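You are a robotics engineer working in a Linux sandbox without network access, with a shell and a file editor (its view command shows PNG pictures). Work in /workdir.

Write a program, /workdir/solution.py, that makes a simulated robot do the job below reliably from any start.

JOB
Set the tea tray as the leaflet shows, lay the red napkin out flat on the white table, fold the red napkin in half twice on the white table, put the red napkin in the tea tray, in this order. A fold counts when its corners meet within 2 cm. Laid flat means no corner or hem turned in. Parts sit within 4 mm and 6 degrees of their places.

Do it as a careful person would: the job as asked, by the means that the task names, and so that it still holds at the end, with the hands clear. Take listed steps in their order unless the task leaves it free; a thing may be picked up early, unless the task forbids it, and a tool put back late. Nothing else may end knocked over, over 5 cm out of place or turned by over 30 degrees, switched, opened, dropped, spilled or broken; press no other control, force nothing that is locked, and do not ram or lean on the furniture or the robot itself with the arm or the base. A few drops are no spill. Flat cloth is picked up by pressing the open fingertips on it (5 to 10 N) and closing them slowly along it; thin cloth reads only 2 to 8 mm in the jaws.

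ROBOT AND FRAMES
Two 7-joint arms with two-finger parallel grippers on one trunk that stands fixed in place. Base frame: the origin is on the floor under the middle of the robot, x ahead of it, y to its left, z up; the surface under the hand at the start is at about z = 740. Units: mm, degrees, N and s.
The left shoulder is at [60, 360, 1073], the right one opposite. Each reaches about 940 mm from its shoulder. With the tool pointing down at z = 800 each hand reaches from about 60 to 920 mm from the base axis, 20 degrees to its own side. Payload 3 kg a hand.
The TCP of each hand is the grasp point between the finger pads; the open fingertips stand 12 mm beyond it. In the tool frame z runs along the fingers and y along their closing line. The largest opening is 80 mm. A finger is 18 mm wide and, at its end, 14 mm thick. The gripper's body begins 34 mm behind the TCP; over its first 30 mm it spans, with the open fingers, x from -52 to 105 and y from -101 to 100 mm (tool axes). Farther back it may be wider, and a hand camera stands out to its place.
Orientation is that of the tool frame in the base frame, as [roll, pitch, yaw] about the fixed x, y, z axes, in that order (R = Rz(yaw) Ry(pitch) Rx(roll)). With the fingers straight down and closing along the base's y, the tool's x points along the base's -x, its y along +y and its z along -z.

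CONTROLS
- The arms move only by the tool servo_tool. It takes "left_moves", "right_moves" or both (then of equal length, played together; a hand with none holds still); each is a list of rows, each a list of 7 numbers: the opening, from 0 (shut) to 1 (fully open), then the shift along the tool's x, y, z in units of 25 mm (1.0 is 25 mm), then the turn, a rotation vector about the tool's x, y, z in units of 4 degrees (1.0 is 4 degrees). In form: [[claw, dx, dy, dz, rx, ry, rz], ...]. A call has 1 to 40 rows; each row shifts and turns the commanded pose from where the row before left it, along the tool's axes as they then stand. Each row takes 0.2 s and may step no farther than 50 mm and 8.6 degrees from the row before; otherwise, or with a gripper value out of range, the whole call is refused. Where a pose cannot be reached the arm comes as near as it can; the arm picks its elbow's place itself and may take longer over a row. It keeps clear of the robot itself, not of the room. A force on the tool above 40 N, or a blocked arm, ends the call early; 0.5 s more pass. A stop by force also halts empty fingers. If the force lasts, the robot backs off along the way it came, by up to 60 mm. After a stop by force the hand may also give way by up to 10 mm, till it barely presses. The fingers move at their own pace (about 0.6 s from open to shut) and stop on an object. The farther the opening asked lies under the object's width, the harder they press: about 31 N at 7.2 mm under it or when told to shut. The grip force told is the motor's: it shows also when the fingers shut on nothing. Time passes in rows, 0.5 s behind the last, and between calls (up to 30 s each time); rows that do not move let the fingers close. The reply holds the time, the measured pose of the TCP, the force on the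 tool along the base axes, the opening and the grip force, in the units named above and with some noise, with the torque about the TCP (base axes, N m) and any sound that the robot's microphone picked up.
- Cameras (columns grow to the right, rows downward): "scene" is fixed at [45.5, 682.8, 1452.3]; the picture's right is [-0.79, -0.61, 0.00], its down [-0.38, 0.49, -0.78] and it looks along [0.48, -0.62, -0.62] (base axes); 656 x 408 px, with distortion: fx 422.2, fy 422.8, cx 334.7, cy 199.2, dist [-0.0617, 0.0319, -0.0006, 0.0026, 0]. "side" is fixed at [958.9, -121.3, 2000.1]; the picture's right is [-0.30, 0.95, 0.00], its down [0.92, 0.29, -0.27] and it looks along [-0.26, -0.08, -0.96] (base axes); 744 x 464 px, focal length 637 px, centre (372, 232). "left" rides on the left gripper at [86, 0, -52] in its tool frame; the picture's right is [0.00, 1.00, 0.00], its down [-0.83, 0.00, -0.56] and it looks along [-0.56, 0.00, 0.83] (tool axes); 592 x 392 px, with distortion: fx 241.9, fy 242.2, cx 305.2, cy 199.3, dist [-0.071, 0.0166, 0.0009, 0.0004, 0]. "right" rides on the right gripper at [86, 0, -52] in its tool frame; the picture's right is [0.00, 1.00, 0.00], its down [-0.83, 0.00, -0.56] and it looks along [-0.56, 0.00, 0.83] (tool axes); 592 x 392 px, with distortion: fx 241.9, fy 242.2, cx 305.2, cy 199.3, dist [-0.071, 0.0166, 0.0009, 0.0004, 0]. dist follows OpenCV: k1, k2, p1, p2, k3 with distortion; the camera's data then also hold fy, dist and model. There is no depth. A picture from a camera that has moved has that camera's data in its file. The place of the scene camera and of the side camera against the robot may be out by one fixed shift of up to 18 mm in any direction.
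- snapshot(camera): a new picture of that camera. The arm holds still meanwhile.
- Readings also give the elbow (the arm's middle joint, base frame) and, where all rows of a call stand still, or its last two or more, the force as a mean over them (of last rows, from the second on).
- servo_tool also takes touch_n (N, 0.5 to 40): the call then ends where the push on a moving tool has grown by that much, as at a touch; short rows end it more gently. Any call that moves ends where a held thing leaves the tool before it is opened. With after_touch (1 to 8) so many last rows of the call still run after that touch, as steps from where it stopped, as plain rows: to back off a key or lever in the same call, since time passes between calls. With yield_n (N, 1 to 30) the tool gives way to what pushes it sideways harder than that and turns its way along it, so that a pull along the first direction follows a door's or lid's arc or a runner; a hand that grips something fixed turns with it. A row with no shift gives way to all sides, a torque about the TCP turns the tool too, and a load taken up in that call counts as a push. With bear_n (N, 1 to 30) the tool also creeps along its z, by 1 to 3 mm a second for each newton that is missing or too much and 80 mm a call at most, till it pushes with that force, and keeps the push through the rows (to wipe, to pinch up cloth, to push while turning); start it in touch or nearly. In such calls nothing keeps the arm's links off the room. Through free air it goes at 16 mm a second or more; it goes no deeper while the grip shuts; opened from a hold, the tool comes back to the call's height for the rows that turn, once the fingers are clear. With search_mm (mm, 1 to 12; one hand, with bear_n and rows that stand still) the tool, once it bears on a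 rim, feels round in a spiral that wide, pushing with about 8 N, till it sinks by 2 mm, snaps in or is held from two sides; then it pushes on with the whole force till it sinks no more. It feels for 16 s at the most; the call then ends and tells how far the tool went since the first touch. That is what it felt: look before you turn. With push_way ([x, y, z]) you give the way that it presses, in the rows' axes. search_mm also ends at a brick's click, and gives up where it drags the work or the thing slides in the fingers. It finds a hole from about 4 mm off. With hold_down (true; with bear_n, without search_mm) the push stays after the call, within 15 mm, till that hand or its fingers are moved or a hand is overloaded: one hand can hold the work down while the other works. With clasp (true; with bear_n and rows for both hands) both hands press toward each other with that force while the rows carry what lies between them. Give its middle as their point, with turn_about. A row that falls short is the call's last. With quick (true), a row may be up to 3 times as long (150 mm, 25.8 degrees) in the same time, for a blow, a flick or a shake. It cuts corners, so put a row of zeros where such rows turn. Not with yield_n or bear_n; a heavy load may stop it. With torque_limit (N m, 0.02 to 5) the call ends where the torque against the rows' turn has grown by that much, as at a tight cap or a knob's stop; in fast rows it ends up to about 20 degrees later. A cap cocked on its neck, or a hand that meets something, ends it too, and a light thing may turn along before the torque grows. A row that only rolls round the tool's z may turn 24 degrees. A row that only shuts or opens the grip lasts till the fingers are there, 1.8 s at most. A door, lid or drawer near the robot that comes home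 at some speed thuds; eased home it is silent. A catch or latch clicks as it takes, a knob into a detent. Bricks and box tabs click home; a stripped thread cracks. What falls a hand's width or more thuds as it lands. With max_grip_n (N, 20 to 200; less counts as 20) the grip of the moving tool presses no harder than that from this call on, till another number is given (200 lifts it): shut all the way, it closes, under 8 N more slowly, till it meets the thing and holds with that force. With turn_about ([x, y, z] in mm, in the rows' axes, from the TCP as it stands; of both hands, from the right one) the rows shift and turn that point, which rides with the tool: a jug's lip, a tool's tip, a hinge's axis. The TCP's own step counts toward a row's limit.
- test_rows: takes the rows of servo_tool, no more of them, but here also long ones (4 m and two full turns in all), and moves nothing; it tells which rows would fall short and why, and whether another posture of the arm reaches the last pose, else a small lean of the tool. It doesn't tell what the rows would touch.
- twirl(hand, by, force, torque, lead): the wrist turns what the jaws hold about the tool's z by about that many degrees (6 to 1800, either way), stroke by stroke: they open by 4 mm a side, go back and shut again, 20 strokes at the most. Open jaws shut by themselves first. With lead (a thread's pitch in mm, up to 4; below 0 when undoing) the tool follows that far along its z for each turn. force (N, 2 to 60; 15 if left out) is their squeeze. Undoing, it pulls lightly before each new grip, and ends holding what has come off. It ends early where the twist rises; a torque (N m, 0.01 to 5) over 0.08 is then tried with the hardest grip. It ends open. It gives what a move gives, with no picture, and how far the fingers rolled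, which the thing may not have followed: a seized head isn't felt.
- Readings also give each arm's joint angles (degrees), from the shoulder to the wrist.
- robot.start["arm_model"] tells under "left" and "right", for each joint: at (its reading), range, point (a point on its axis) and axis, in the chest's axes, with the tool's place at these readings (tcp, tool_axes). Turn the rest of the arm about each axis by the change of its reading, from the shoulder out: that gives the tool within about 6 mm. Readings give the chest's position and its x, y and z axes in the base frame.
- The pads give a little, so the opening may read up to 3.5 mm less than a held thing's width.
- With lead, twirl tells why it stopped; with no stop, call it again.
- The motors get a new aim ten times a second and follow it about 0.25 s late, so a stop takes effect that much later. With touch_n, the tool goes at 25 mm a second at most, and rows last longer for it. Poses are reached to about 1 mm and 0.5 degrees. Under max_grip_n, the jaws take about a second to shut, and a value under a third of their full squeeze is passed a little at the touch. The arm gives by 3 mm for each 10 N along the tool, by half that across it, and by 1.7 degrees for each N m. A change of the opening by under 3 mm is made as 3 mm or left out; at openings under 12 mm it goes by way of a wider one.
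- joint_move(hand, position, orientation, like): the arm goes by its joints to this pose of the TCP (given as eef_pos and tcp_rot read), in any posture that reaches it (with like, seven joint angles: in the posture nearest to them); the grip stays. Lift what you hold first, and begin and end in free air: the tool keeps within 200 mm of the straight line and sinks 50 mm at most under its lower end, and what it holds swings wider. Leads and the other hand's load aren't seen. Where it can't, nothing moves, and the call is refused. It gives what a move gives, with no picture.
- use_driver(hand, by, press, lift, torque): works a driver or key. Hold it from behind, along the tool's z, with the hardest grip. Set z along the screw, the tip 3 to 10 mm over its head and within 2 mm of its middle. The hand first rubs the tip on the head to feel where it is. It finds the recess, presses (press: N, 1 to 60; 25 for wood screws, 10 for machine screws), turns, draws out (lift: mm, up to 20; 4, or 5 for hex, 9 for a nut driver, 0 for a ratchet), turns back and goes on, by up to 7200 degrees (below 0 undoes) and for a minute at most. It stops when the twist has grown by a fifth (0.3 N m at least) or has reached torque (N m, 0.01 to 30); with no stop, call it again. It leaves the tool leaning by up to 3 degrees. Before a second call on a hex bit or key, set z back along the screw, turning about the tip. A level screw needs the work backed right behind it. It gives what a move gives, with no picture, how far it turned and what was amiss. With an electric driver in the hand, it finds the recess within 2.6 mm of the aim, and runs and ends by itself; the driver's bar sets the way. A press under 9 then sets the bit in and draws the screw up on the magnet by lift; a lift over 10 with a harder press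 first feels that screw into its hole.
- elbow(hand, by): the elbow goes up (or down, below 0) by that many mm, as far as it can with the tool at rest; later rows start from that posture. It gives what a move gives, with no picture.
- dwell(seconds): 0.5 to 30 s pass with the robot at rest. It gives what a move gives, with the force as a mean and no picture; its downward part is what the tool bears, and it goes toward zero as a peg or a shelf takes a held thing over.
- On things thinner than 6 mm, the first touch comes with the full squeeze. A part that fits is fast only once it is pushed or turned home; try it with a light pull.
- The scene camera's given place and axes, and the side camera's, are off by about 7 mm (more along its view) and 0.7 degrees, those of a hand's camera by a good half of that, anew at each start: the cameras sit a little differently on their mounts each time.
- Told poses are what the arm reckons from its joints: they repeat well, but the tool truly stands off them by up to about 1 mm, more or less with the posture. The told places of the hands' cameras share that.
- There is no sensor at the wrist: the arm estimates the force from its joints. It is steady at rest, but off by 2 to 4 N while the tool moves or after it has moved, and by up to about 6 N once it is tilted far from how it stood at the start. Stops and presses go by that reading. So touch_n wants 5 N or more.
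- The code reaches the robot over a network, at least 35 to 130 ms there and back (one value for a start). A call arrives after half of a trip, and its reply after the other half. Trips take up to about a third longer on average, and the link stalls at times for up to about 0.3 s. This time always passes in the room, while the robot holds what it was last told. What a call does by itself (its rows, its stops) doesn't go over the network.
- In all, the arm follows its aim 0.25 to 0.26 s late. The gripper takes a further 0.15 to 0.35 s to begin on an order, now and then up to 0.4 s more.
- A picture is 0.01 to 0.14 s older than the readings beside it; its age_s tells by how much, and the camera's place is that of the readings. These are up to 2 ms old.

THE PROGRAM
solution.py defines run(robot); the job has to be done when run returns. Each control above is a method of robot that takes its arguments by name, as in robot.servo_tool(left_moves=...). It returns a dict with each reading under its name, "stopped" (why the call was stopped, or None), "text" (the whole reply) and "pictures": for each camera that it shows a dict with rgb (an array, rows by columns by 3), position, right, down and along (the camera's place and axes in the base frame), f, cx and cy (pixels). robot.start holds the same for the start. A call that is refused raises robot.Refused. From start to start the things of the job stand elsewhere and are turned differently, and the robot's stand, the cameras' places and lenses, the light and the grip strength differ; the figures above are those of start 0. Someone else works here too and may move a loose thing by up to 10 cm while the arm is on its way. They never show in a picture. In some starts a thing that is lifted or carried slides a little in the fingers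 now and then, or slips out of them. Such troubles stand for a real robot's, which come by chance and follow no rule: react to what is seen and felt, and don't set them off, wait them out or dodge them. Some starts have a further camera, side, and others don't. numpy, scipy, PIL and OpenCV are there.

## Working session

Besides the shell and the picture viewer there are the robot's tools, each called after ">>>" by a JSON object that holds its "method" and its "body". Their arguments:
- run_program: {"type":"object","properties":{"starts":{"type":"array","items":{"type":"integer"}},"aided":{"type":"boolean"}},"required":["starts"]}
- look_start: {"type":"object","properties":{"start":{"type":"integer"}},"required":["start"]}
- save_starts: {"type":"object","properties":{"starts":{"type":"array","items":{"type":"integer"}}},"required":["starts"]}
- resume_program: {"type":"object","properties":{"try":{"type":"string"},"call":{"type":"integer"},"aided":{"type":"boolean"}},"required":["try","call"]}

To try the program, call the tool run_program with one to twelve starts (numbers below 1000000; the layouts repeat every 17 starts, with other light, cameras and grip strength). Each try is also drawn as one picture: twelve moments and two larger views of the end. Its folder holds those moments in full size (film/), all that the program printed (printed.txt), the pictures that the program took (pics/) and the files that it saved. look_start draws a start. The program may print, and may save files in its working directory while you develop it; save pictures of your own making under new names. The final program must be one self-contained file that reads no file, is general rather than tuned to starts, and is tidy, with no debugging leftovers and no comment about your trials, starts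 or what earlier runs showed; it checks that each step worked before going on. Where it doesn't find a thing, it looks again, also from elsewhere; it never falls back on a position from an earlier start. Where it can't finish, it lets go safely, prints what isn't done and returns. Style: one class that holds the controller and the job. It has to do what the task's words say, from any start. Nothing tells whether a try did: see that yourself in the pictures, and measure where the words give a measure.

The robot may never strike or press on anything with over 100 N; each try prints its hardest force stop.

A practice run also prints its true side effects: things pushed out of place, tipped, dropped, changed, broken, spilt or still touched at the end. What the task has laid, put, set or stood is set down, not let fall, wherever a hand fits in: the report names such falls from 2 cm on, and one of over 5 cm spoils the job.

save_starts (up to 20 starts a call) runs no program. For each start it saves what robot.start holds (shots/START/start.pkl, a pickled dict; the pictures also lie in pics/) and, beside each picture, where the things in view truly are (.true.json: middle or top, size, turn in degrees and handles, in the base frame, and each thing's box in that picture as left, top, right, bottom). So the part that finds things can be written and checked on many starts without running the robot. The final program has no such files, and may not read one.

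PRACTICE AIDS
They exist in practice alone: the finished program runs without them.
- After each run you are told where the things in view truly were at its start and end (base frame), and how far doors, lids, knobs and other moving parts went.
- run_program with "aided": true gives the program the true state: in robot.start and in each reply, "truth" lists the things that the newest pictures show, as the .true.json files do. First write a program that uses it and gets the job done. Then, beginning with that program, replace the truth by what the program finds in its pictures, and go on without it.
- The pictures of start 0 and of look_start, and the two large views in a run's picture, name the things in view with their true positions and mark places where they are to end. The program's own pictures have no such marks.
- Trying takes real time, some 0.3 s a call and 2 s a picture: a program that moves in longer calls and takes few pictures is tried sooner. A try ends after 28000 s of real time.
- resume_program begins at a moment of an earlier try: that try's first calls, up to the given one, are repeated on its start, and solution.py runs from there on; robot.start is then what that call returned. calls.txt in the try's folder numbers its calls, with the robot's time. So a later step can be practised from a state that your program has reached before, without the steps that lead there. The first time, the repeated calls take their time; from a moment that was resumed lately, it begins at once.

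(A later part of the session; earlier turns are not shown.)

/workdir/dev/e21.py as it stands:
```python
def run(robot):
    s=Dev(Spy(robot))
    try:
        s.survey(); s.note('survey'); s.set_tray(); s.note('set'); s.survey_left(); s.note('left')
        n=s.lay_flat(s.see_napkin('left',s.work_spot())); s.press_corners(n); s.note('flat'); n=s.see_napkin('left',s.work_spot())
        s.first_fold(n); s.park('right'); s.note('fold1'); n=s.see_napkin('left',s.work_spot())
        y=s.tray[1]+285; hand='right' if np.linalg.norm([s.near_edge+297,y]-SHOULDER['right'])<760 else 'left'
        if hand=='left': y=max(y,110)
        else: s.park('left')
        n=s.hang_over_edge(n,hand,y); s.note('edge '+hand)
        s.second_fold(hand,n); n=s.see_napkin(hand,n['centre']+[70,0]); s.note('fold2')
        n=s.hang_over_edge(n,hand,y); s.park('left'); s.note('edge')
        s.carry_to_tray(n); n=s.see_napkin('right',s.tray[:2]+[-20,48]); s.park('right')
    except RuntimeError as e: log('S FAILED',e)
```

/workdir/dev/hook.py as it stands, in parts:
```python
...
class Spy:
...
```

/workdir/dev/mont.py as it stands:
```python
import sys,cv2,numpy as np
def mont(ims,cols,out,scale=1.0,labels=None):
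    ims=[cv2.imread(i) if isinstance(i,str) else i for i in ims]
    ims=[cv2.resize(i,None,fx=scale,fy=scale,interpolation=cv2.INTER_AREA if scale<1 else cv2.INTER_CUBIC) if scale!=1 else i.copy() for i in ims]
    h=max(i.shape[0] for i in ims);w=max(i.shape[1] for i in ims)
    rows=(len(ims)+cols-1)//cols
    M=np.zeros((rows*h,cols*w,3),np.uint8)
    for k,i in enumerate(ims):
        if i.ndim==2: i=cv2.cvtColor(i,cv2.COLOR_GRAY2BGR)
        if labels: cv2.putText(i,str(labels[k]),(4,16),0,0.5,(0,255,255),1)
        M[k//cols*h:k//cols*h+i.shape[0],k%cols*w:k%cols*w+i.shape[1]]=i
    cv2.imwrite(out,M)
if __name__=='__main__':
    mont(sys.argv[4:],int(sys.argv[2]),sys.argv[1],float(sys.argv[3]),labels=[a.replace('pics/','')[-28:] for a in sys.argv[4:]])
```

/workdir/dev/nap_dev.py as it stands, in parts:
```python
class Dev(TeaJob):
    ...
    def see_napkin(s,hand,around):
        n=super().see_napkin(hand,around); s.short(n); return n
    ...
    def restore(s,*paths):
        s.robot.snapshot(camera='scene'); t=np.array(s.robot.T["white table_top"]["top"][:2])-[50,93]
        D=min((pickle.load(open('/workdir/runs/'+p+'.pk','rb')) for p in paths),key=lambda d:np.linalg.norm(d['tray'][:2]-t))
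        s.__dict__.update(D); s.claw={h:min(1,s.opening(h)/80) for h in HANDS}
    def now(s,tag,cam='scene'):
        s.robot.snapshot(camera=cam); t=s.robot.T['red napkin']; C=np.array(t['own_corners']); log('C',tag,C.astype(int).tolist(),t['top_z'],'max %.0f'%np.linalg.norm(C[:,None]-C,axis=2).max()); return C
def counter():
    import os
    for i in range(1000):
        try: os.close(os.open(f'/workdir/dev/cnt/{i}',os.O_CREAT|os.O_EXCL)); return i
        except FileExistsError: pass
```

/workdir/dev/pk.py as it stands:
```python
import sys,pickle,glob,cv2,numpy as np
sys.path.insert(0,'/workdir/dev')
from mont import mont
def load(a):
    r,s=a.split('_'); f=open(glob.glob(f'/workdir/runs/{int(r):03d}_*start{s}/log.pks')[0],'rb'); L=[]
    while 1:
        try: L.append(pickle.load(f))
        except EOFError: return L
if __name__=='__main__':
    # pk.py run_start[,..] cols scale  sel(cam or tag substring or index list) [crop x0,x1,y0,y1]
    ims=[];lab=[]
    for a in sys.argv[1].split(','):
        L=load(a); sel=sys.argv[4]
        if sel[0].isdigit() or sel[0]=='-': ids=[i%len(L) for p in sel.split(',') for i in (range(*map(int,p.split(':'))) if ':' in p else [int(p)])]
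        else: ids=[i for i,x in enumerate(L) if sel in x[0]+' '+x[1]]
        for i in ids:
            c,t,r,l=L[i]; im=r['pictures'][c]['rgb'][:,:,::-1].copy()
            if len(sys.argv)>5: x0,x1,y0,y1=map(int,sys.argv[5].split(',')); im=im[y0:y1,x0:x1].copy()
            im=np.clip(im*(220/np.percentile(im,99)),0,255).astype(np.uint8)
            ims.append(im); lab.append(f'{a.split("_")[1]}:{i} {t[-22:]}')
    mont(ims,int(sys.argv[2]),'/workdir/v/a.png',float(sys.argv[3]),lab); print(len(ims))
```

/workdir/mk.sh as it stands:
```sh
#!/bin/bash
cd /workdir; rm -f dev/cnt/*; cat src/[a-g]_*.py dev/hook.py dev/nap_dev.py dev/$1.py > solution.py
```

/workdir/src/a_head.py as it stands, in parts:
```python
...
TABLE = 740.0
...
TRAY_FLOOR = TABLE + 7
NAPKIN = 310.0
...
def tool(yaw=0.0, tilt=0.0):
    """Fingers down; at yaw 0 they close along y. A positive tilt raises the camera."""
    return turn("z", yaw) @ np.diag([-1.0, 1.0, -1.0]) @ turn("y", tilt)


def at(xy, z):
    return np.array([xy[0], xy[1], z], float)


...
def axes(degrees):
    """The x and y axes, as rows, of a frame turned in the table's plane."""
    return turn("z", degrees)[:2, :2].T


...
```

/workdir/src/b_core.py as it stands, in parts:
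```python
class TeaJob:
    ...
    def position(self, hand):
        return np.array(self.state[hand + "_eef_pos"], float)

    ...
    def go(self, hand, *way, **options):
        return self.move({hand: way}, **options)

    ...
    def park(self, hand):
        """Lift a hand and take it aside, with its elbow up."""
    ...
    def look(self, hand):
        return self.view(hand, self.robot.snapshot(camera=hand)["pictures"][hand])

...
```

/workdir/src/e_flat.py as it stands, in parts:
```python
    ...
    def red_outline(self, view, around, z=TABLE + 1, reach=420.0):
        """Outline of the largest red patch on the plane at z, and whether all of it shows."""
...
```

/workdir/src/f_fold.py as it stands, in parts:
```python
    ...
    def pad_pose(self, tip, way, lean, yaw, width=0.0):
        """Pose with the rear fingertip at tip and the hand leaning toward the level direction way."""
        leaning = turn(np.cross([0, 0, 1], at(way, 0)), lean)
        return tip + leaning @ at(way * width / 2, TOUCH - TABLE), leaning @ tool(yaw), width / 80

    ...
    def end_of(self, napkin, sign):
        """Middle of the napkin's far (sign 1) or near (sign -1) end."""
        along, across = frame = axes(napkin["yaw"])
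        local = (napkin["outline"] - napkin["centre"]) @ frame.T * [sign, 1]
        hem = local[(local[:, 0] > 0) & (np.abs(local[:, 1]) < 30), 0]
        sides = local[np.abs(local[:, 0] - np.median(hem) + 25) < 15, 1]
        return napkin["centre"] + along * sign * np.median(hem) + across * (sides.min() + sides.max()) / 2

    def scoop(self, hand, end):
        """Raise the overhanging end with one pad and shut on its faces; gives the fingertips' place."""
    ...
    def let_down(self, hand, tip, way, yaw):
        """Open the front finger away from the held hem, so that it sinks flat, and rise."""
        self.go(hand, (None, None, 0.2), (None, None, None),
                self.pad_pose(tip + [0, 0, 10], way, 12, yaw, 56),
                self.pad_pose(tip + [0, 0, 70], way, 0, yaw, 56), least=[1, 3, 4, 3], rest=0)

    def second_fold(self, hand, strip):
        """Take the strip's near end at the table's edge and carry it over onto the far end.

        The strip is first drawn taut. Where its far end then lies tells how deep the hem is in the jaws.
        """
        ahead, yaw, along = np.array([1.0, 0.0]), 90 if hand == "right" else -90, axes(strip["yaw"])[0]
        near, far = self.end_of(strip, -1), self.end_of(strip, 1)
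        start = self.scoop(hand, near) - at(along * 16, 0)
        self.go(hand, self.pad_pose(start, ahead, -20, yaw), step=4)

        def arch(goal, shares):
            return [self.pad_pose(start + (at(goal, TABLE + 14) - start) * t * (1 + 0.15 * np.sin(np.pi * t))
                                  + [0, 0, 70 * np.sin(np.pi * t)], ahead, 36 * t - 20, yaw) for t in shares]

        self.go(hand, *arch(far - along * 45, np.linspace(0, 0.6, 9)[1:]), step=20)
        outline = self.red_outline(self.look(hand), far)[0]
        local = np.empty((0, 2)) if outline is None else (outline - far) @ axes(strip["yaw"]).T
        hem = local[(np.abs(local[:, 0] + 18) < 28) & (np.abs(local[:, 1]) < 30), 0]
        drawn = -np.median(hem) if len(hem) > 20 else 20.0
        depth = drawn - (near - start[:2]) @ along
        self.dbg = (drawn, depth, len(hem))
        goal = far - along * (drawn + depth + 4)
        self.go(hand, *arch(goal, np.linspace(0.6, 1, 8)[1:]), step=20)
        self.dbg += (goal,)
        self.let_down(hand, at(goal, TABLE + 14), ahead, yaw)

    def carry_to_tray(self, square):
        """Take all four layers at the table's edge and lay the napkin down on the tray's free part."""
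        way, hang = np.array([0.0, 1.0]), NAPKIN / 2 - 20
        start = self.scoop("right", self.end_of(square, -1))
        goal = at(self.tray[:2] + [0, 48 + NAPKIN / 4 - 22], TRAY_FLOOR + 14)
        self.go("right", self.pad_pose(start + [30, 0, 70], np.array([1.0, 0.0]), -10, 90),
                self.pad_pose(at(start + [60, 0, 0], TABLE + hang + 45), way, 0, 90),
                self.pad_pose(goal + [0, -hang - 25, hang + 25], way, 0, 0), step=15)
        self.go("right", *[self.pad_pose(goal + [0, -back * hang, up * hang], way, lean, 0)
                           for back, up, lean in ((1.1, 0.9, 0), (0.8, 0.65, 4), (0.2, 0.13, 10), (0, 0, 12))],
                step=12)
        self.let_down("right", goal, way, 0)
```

View /workdir/start0/pics/000_scene.png

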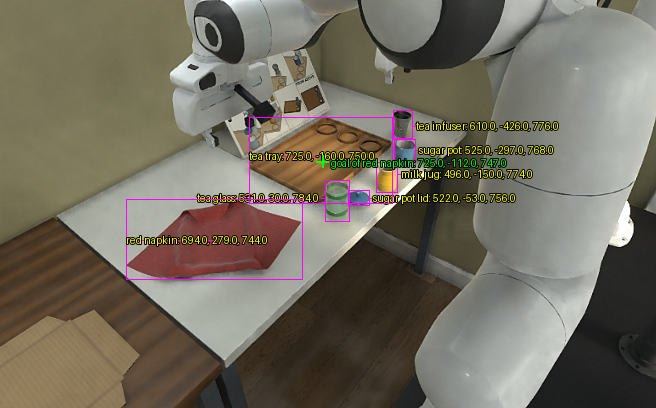

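```bash
cd /workdir; python3 - <<'E'
p='src/f_fold.py'; s=open(p).read()
i=s.index('    def second_fold'); j=s.index('    def carry_to_tray')
new='''    def second_fold(self, hand, strip):
        """Take the strip's near end at the table's edge and carry it over onto the far end.

        The strip is first drawn taut. Where its far end then lies tells how deep the hem is in the jaws.
        The hand leans back all the way, so that the free corners trail and are not tucked under.
        """
        ahead, yaw, along = np.array([1.0, 0.0]), 90 if hand == "right" else -90, axes(strip["yaw"])[0]
        near, far = self.end_of(strip, -1), self.end_of(strip, 1)
        start = self.scoop(hand, near) - at(along * 12, 0)
        self.go(hand, self.pad_pose(start, ahead, -20, yaw), step=4)

        def arch(goal, shares):
            heights = np.interp(shares, [0, 0.2, 0.65, 1], [start[2], TABLE + 65, TABLE + 65, TABLE + 24])
            leans = np.interp(shares, [0, 0.15, 0.7, 1], [-20, -25, -25, -14])
            return [self.pad_pose(at(start[:2] + (goal - start[:2]) * share, z), ahead, lean, yaw)
                    for share, z, lean in zip(shares, heights, leans)]

        self.go(hand, *arch(far - along * 45, np.linspace(0, 0.6, 10)[1:]), step=20)
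        outline = self.red_outline(self.look(hand), far)[0]
        local = np.empty((0, 2)) if outline is None else (outline - far) @ axes(strip["yaw"]).T
        hem = local[(np.abs(local[:, 0] + 18) < 28) & (np.abs(local[:, 1]) < 30), 0]
        drawn = -np.median(hem) if len(hem) > 20 else 16.0
        depth = drawn - (near - start[:2]) @ along
        self.dbg = (drawn, depth, len(hem))
        goal = far - along * (drawn + depth + 6)
        self.dbg += (goal,)
        self.go(hand, *arch(goal, np.linspace(0.6, 1, 8)[1:]), step=20)
        self.let_down(hand, at(goal, TABLE + 14), ahead, yaw)

'''
s=s[:i]+new+s[j:]
s=s.replace('''        """Open the front finger away from the held hem, so that it sinks flat, and rise."""
''','''        """Lean forward, open the front finger away from the held hem so that it sinks flat, and rise."""
        self.go(hand, self.pad_pose(tip + [0, 0, 2], way, 20, yaw), least=6)
''')
open(p,'w').write(s)
E
cat > dev/e25.py <<'E'
def carryB(self, square, L=-22):
    ahead, way, hang = np.array([1.0, 0.0]), np.array([0.0, 1.0]), NAPKIN / 2 - 20
    start = self.scoop("right", self.end_of(square, -1))
    goal = at(self.tray[:2] + [-10, 55 + NAPKIN / 4 - 22], TRAY_FLOOR + 14)
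    self.go("right", self.pad_pose(start + [30, 0, 70], ahead, -20, 90),
            self.pad_pose(at(start + [60, 0, 0], TABLE + hang + 45), ahead, -15, 90),
            self.pad_pose(goal + [0, -hang - 25, hang + 25], way, -10, 180), step=15)
    self.now('hang','side' if 'side' in self.robot.start['pictures'] else 'scene')
    self.go("right", *[self.pad_pose(goal + [0, -back * hang, up * hang], way, lean, 180)
                       for back, up, lean in ((1.1, 0.9, -12), (0.8, 0.65, -15), (0.35, 0.3, L), (0, 0.07, -14))], step=12)
    self.now('low')
    self.let_down("right", goal, way, 180)
    self.go('right',(at(self.position('right'),TABLE+230),None,None),(at(self.tray[:2]+[-60,48],TABLE+280),tool(90),None),rest=0)
def run(robot):
    s=Dev(Spy(robot)); s.restore('035_start9/state_184','035_start7/state_187'); k=counter()
    n=s.see_napkin('right',np.array([s.near_edge+90,max(s.tray[1]+285,110 if s.tray[0]>700 else -999)]))
    carryB(s,n); n=s.see_napkin('right',s.tray[:2]+[-20,48]); s.park('right')
E
./mk.sh e25; ls runs/035_start9/*.pk runs/035_start7/*.pk; grep -E "^S " runs/035_start9/log.txt | cut -c1-60
```

```text
runs/035_start7/state_139.pk
runs/035_start7/state_151.pk
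runs/035_start7/state_16.pk
runs/035_start7/state_167.pk
runs/035_start7/state_175.pk
runs/035_start7/state_187.pk
runs/035_start7/state_78.pk
runs/035_start7/state_86.pk
runs/035_start9/state_136.pk
runs/035_start9/state_148.pk
runs/035_start9/state_16.pk
runs/035_start9/state_162.pk
runs/035_start9/state_170.pk
runs/035_start9/state_184.pk
runs/035_start9/state_78.pk
runs/035_start9/state_86.pk
S survey 16 tray [725.2, -309.9, 0.2] [725.0, -310.0, 750.0]
S set 78 tray [725.2, -309.9, 0.2] [725.0, -310.0, 750.0] ed
S left 86 tray [725.2, -309.9, 0.2] [725.0, -310.0, 750.0] e
S flat 136 tray [725.2, -309.9, 0.2] [725.0, -310.0, 750.0] 
S fold1 148 tray [725.2, -309.9, 0.2] [725.0, -310.0, 750.0]
S edge left 162 tray [725.2, -309.9, 0.2] [725.0, -310.0, 75
S fold2 170 tray [725.2, -309.9, 0.2] [725.0, -310.0, 750.0]
S edge 184 tray [725.2, -309.9, 0.2] [725.0, -310.0, 750.0] 
```

>>> {"method": "resume_program", "body": {"try": "035_start9", "call": 184, "aided": true}}

```text
start 9: the program ran to its end; ended at 431 s after 19 calls; force stops 0; side effects: none; picture: runs/049_start9/film.png
truly, at the start (base frame, mm): tea glass middle [511.0, -114.0, 784.0], turned -93.0 degrees; tea infuser middle [504.0, -400.0, 776.0], turned 177.0 degrees; sugar pot middle [654.0, -578.0, 768.0], turned -51.0 degrees; sugar pot lid middle [539.0, -194.0, 756.0], turned 80.0 degrees; milk jug middle [540.0, -300.0, 774.0], turned 167.0 degrees; red napkin middle [666.0, 147.0, 744.0], its own corners [[705.0, 116.0, 741.0], [780.0, 322.0, 741.0], [633.0, 117.0, 741.0], [545.0, -21.0, 741.0]], 70% lying open; white table top [775.0, -217.0, 740.0], turned 90.0 degrees; tea tray top [725.0, -262.0, 747.0], turned -90.0 degrees; tea tray middle [725.0, -310.0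, 750.0], turned -90.0 degrees
truly, at the end (base frame, mm): tea glass middle [812.0, -439.0, 791.0], turned -93.0 degrees; tea infuser middle [813.0, -439.0, 811.0], turned 177.0 degrees; sugar pot middle [725.0, -439.0, 775.0], turned -51.0 degrees; sugar pot lid middle [725.0, -439.0, 811.0], turned 140.0 degrees; milk jug middle [639.0, -439.0, 781.0], turned 167.0 degrees; red napkin middle [720.0, -236.0, 752.0], its own corners [[644.0, -174.0, 750.0], [634.0, -168.0, 749.0], [643.0, -154.0, 748.0], [650.0, -188.0, 751.0]], 27% lying open; white table top [775.0, -217.0, 740.0], turned 90.0 degrees; tea tray top [725.0, -262.0, 747.0], turned -90.0 degrees; pizza box right lid wing middle [540.0, 559.0, 741.0], turned to 0.0 degrees (shut 90.0, open 0.0); pizza box back wall middle [658.0, 690.0, 741.0], turned to -0.0 degrees (shut 90.0, open 0.0); pizza box lid middle [658.0, 563.0, 741.0], turned to 0.0 degrees (shut 90.0, open 0.0)
truly, parts that move: pizza box lid flap turns from 90 (shut) to 0 (open) degrees: 0 at the start, 0 to 0 on the way, 0 at the end; pizza box right lid wing turns from 90 (shut) to 0 (open) degrees: 0 at the start, 0 to 0 on the way, 0 at the end; pizza box back wall turns from 90 (shut) to 0 (open) degrees: -0 at the start, -0 to -0 on the way, -0 at the end; pizza box lid turns from 90 (shut) to 0 (open) degrees: 0 at the start, 0 to 0 on the way, 0 at the end; pizza box right back ear turns from 90 (shut) to 0 (open) degrees: 0 at the start, 0 to 0 on the way, 0 at the end
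```

```bash
cd /workdir; grep -E "^(S|P|N|F2|C) |TEXT" runs/049_start9/log.txt; grep "#" runs/049_start9/log.txt | cut -c1-170; python3 dev/pk.py 49_9 3 0.8 1:6
```

```text
N c[-217.  419.] yaw 1.0 size [167. 167.] gap 10 area 0.27 | [435 190](-2,-17,2) (0,0,0) (2,-3,9) (3,-21,1) top 760.0 max 21
C hang [[649, -377, 932], [634, -385, 927], [635, -348, 932], [669, -399, 924]] 939.0 max 62
C low [[649, -200, 789], [631, -199, 784], [636, -185, 789], [655, -202, 781]] 805.0 max 27
N c[-3. 74.] yaw 3.0 size [171. 172.] gap 13 area 0.28 | [ 634 -168](10,-6,10) (0,0,9) (9,14,8) (16,-20,11) top 772.0 max 35
  #1 snap scene 0 restore/_run_module_as_main
  #2 [386] see_napkin/see_napkin right n=15 [517.0, 110.4, 1074.7] [-180.0, -10.0, -180.0] F [-0.5, 0.0, 0.2] open 79.5 
  #3 snap right 1 see_napkin/see_napkin
  #4 [390] scoop/carryB right n=16 [452.7, 107.3, 796.8] [-160.0, 0.1, -90.1] F [-1.0, 0.8, 0.1] open 76.6 
  #5 [392] scoop/carryB right n=5 [463.0, 107.4, 751.1] [-160.1, 0.1, -90.1] F [0.9, 0.1, -0.7] open 76.6 
  #6 [394] scoop/carryB right n=9 [486.5, 107.5, 773.9] [-160.0, 0.1, -90.1] F [-1.1, -0.3, 0.7] open 76.6 
  #7 [398] scoop/carryB right n=14 [455.7, 107.9, 769.7] [-159.8, -0.4, -89.6] F [-0.1, 0.0, 1.0] open 3.3 
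  #8 [407] carryB right n=40 [674.0, -266.6, 931.9] [-169.0, -0.6, -19.2] F [-1.3, 3.1, 1.4] open 3.0 
  #9 [409] carryB right n=9 [713.3, -363.7, 932.2] [-170.0, 0.0, -0.5] F [0.0, 1.7, 2.2] open 3.0 
  #10 snap scene 2 now/carryB
  #11 [414] carryB right n=23 [715.5, -202.9, 783.4] [-166.0, 0.1, 0.1] F [-1.3, 0.6, 1.6] open 3.3 
  #12 snap scene 3 now/carryB
  #13 [417] let_down/carryB right n=8 [715.4, -194.9, 774.7] [160.0, 0.0, 0.0] F [-0.6, 0.1, 1.2] open 3.0 
  #14 [420] let_down/carryB right n=11 [714.8, -171.0, 842.9] [179.9, -0.2, -0.2] F [-1.4, 1.4, 0.9] open 56.2 
  #15 [424] carryB right n=16 [665.8, -263.3, 1020.2] [180.0, 0.2, -89.9] F [0.9, 0.7, 0.3] open 56.2 
  #16 [427] see_napkin/see_napkin right n=14 [680.0, -260.8, 1075.4] [-179.6, -10.3, -179.9] F [0.7, 3.1, 0.4] open 77.7 
  #17 snap right 4 see_napkin/see_napkin
  #18 [428] park right n=2 [680.0, -260.8, 1075.4] [-179.6, -10.3, -179.8] F [0.8, 3.1, 0.3] open 77.7 
  #19 [431] joint_move swing/park right [400.0, -450.1, 1069.5] [-179.8, 0.1, 179.9] J [-18.0, -35.5, 3.0, 152.6, 1.8, 62.7, -16.3] 
5
```

View /workdir/v/a.png

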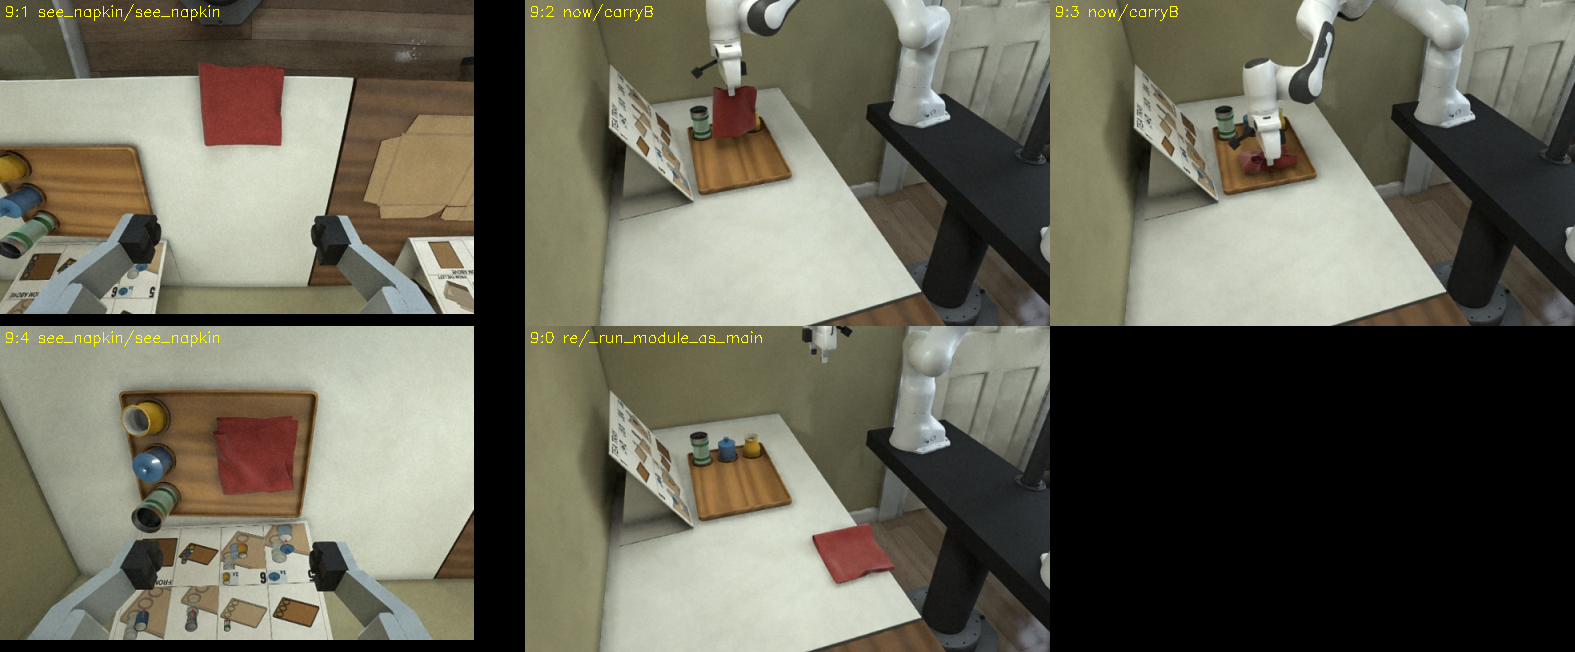

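```bash
cd /workdir; sed -i "s/s.press_corners(n)/s.pat('left',n,n['corners'])/" dev/e21.py; ./mk.sh e21
```

```text
(no output)
```

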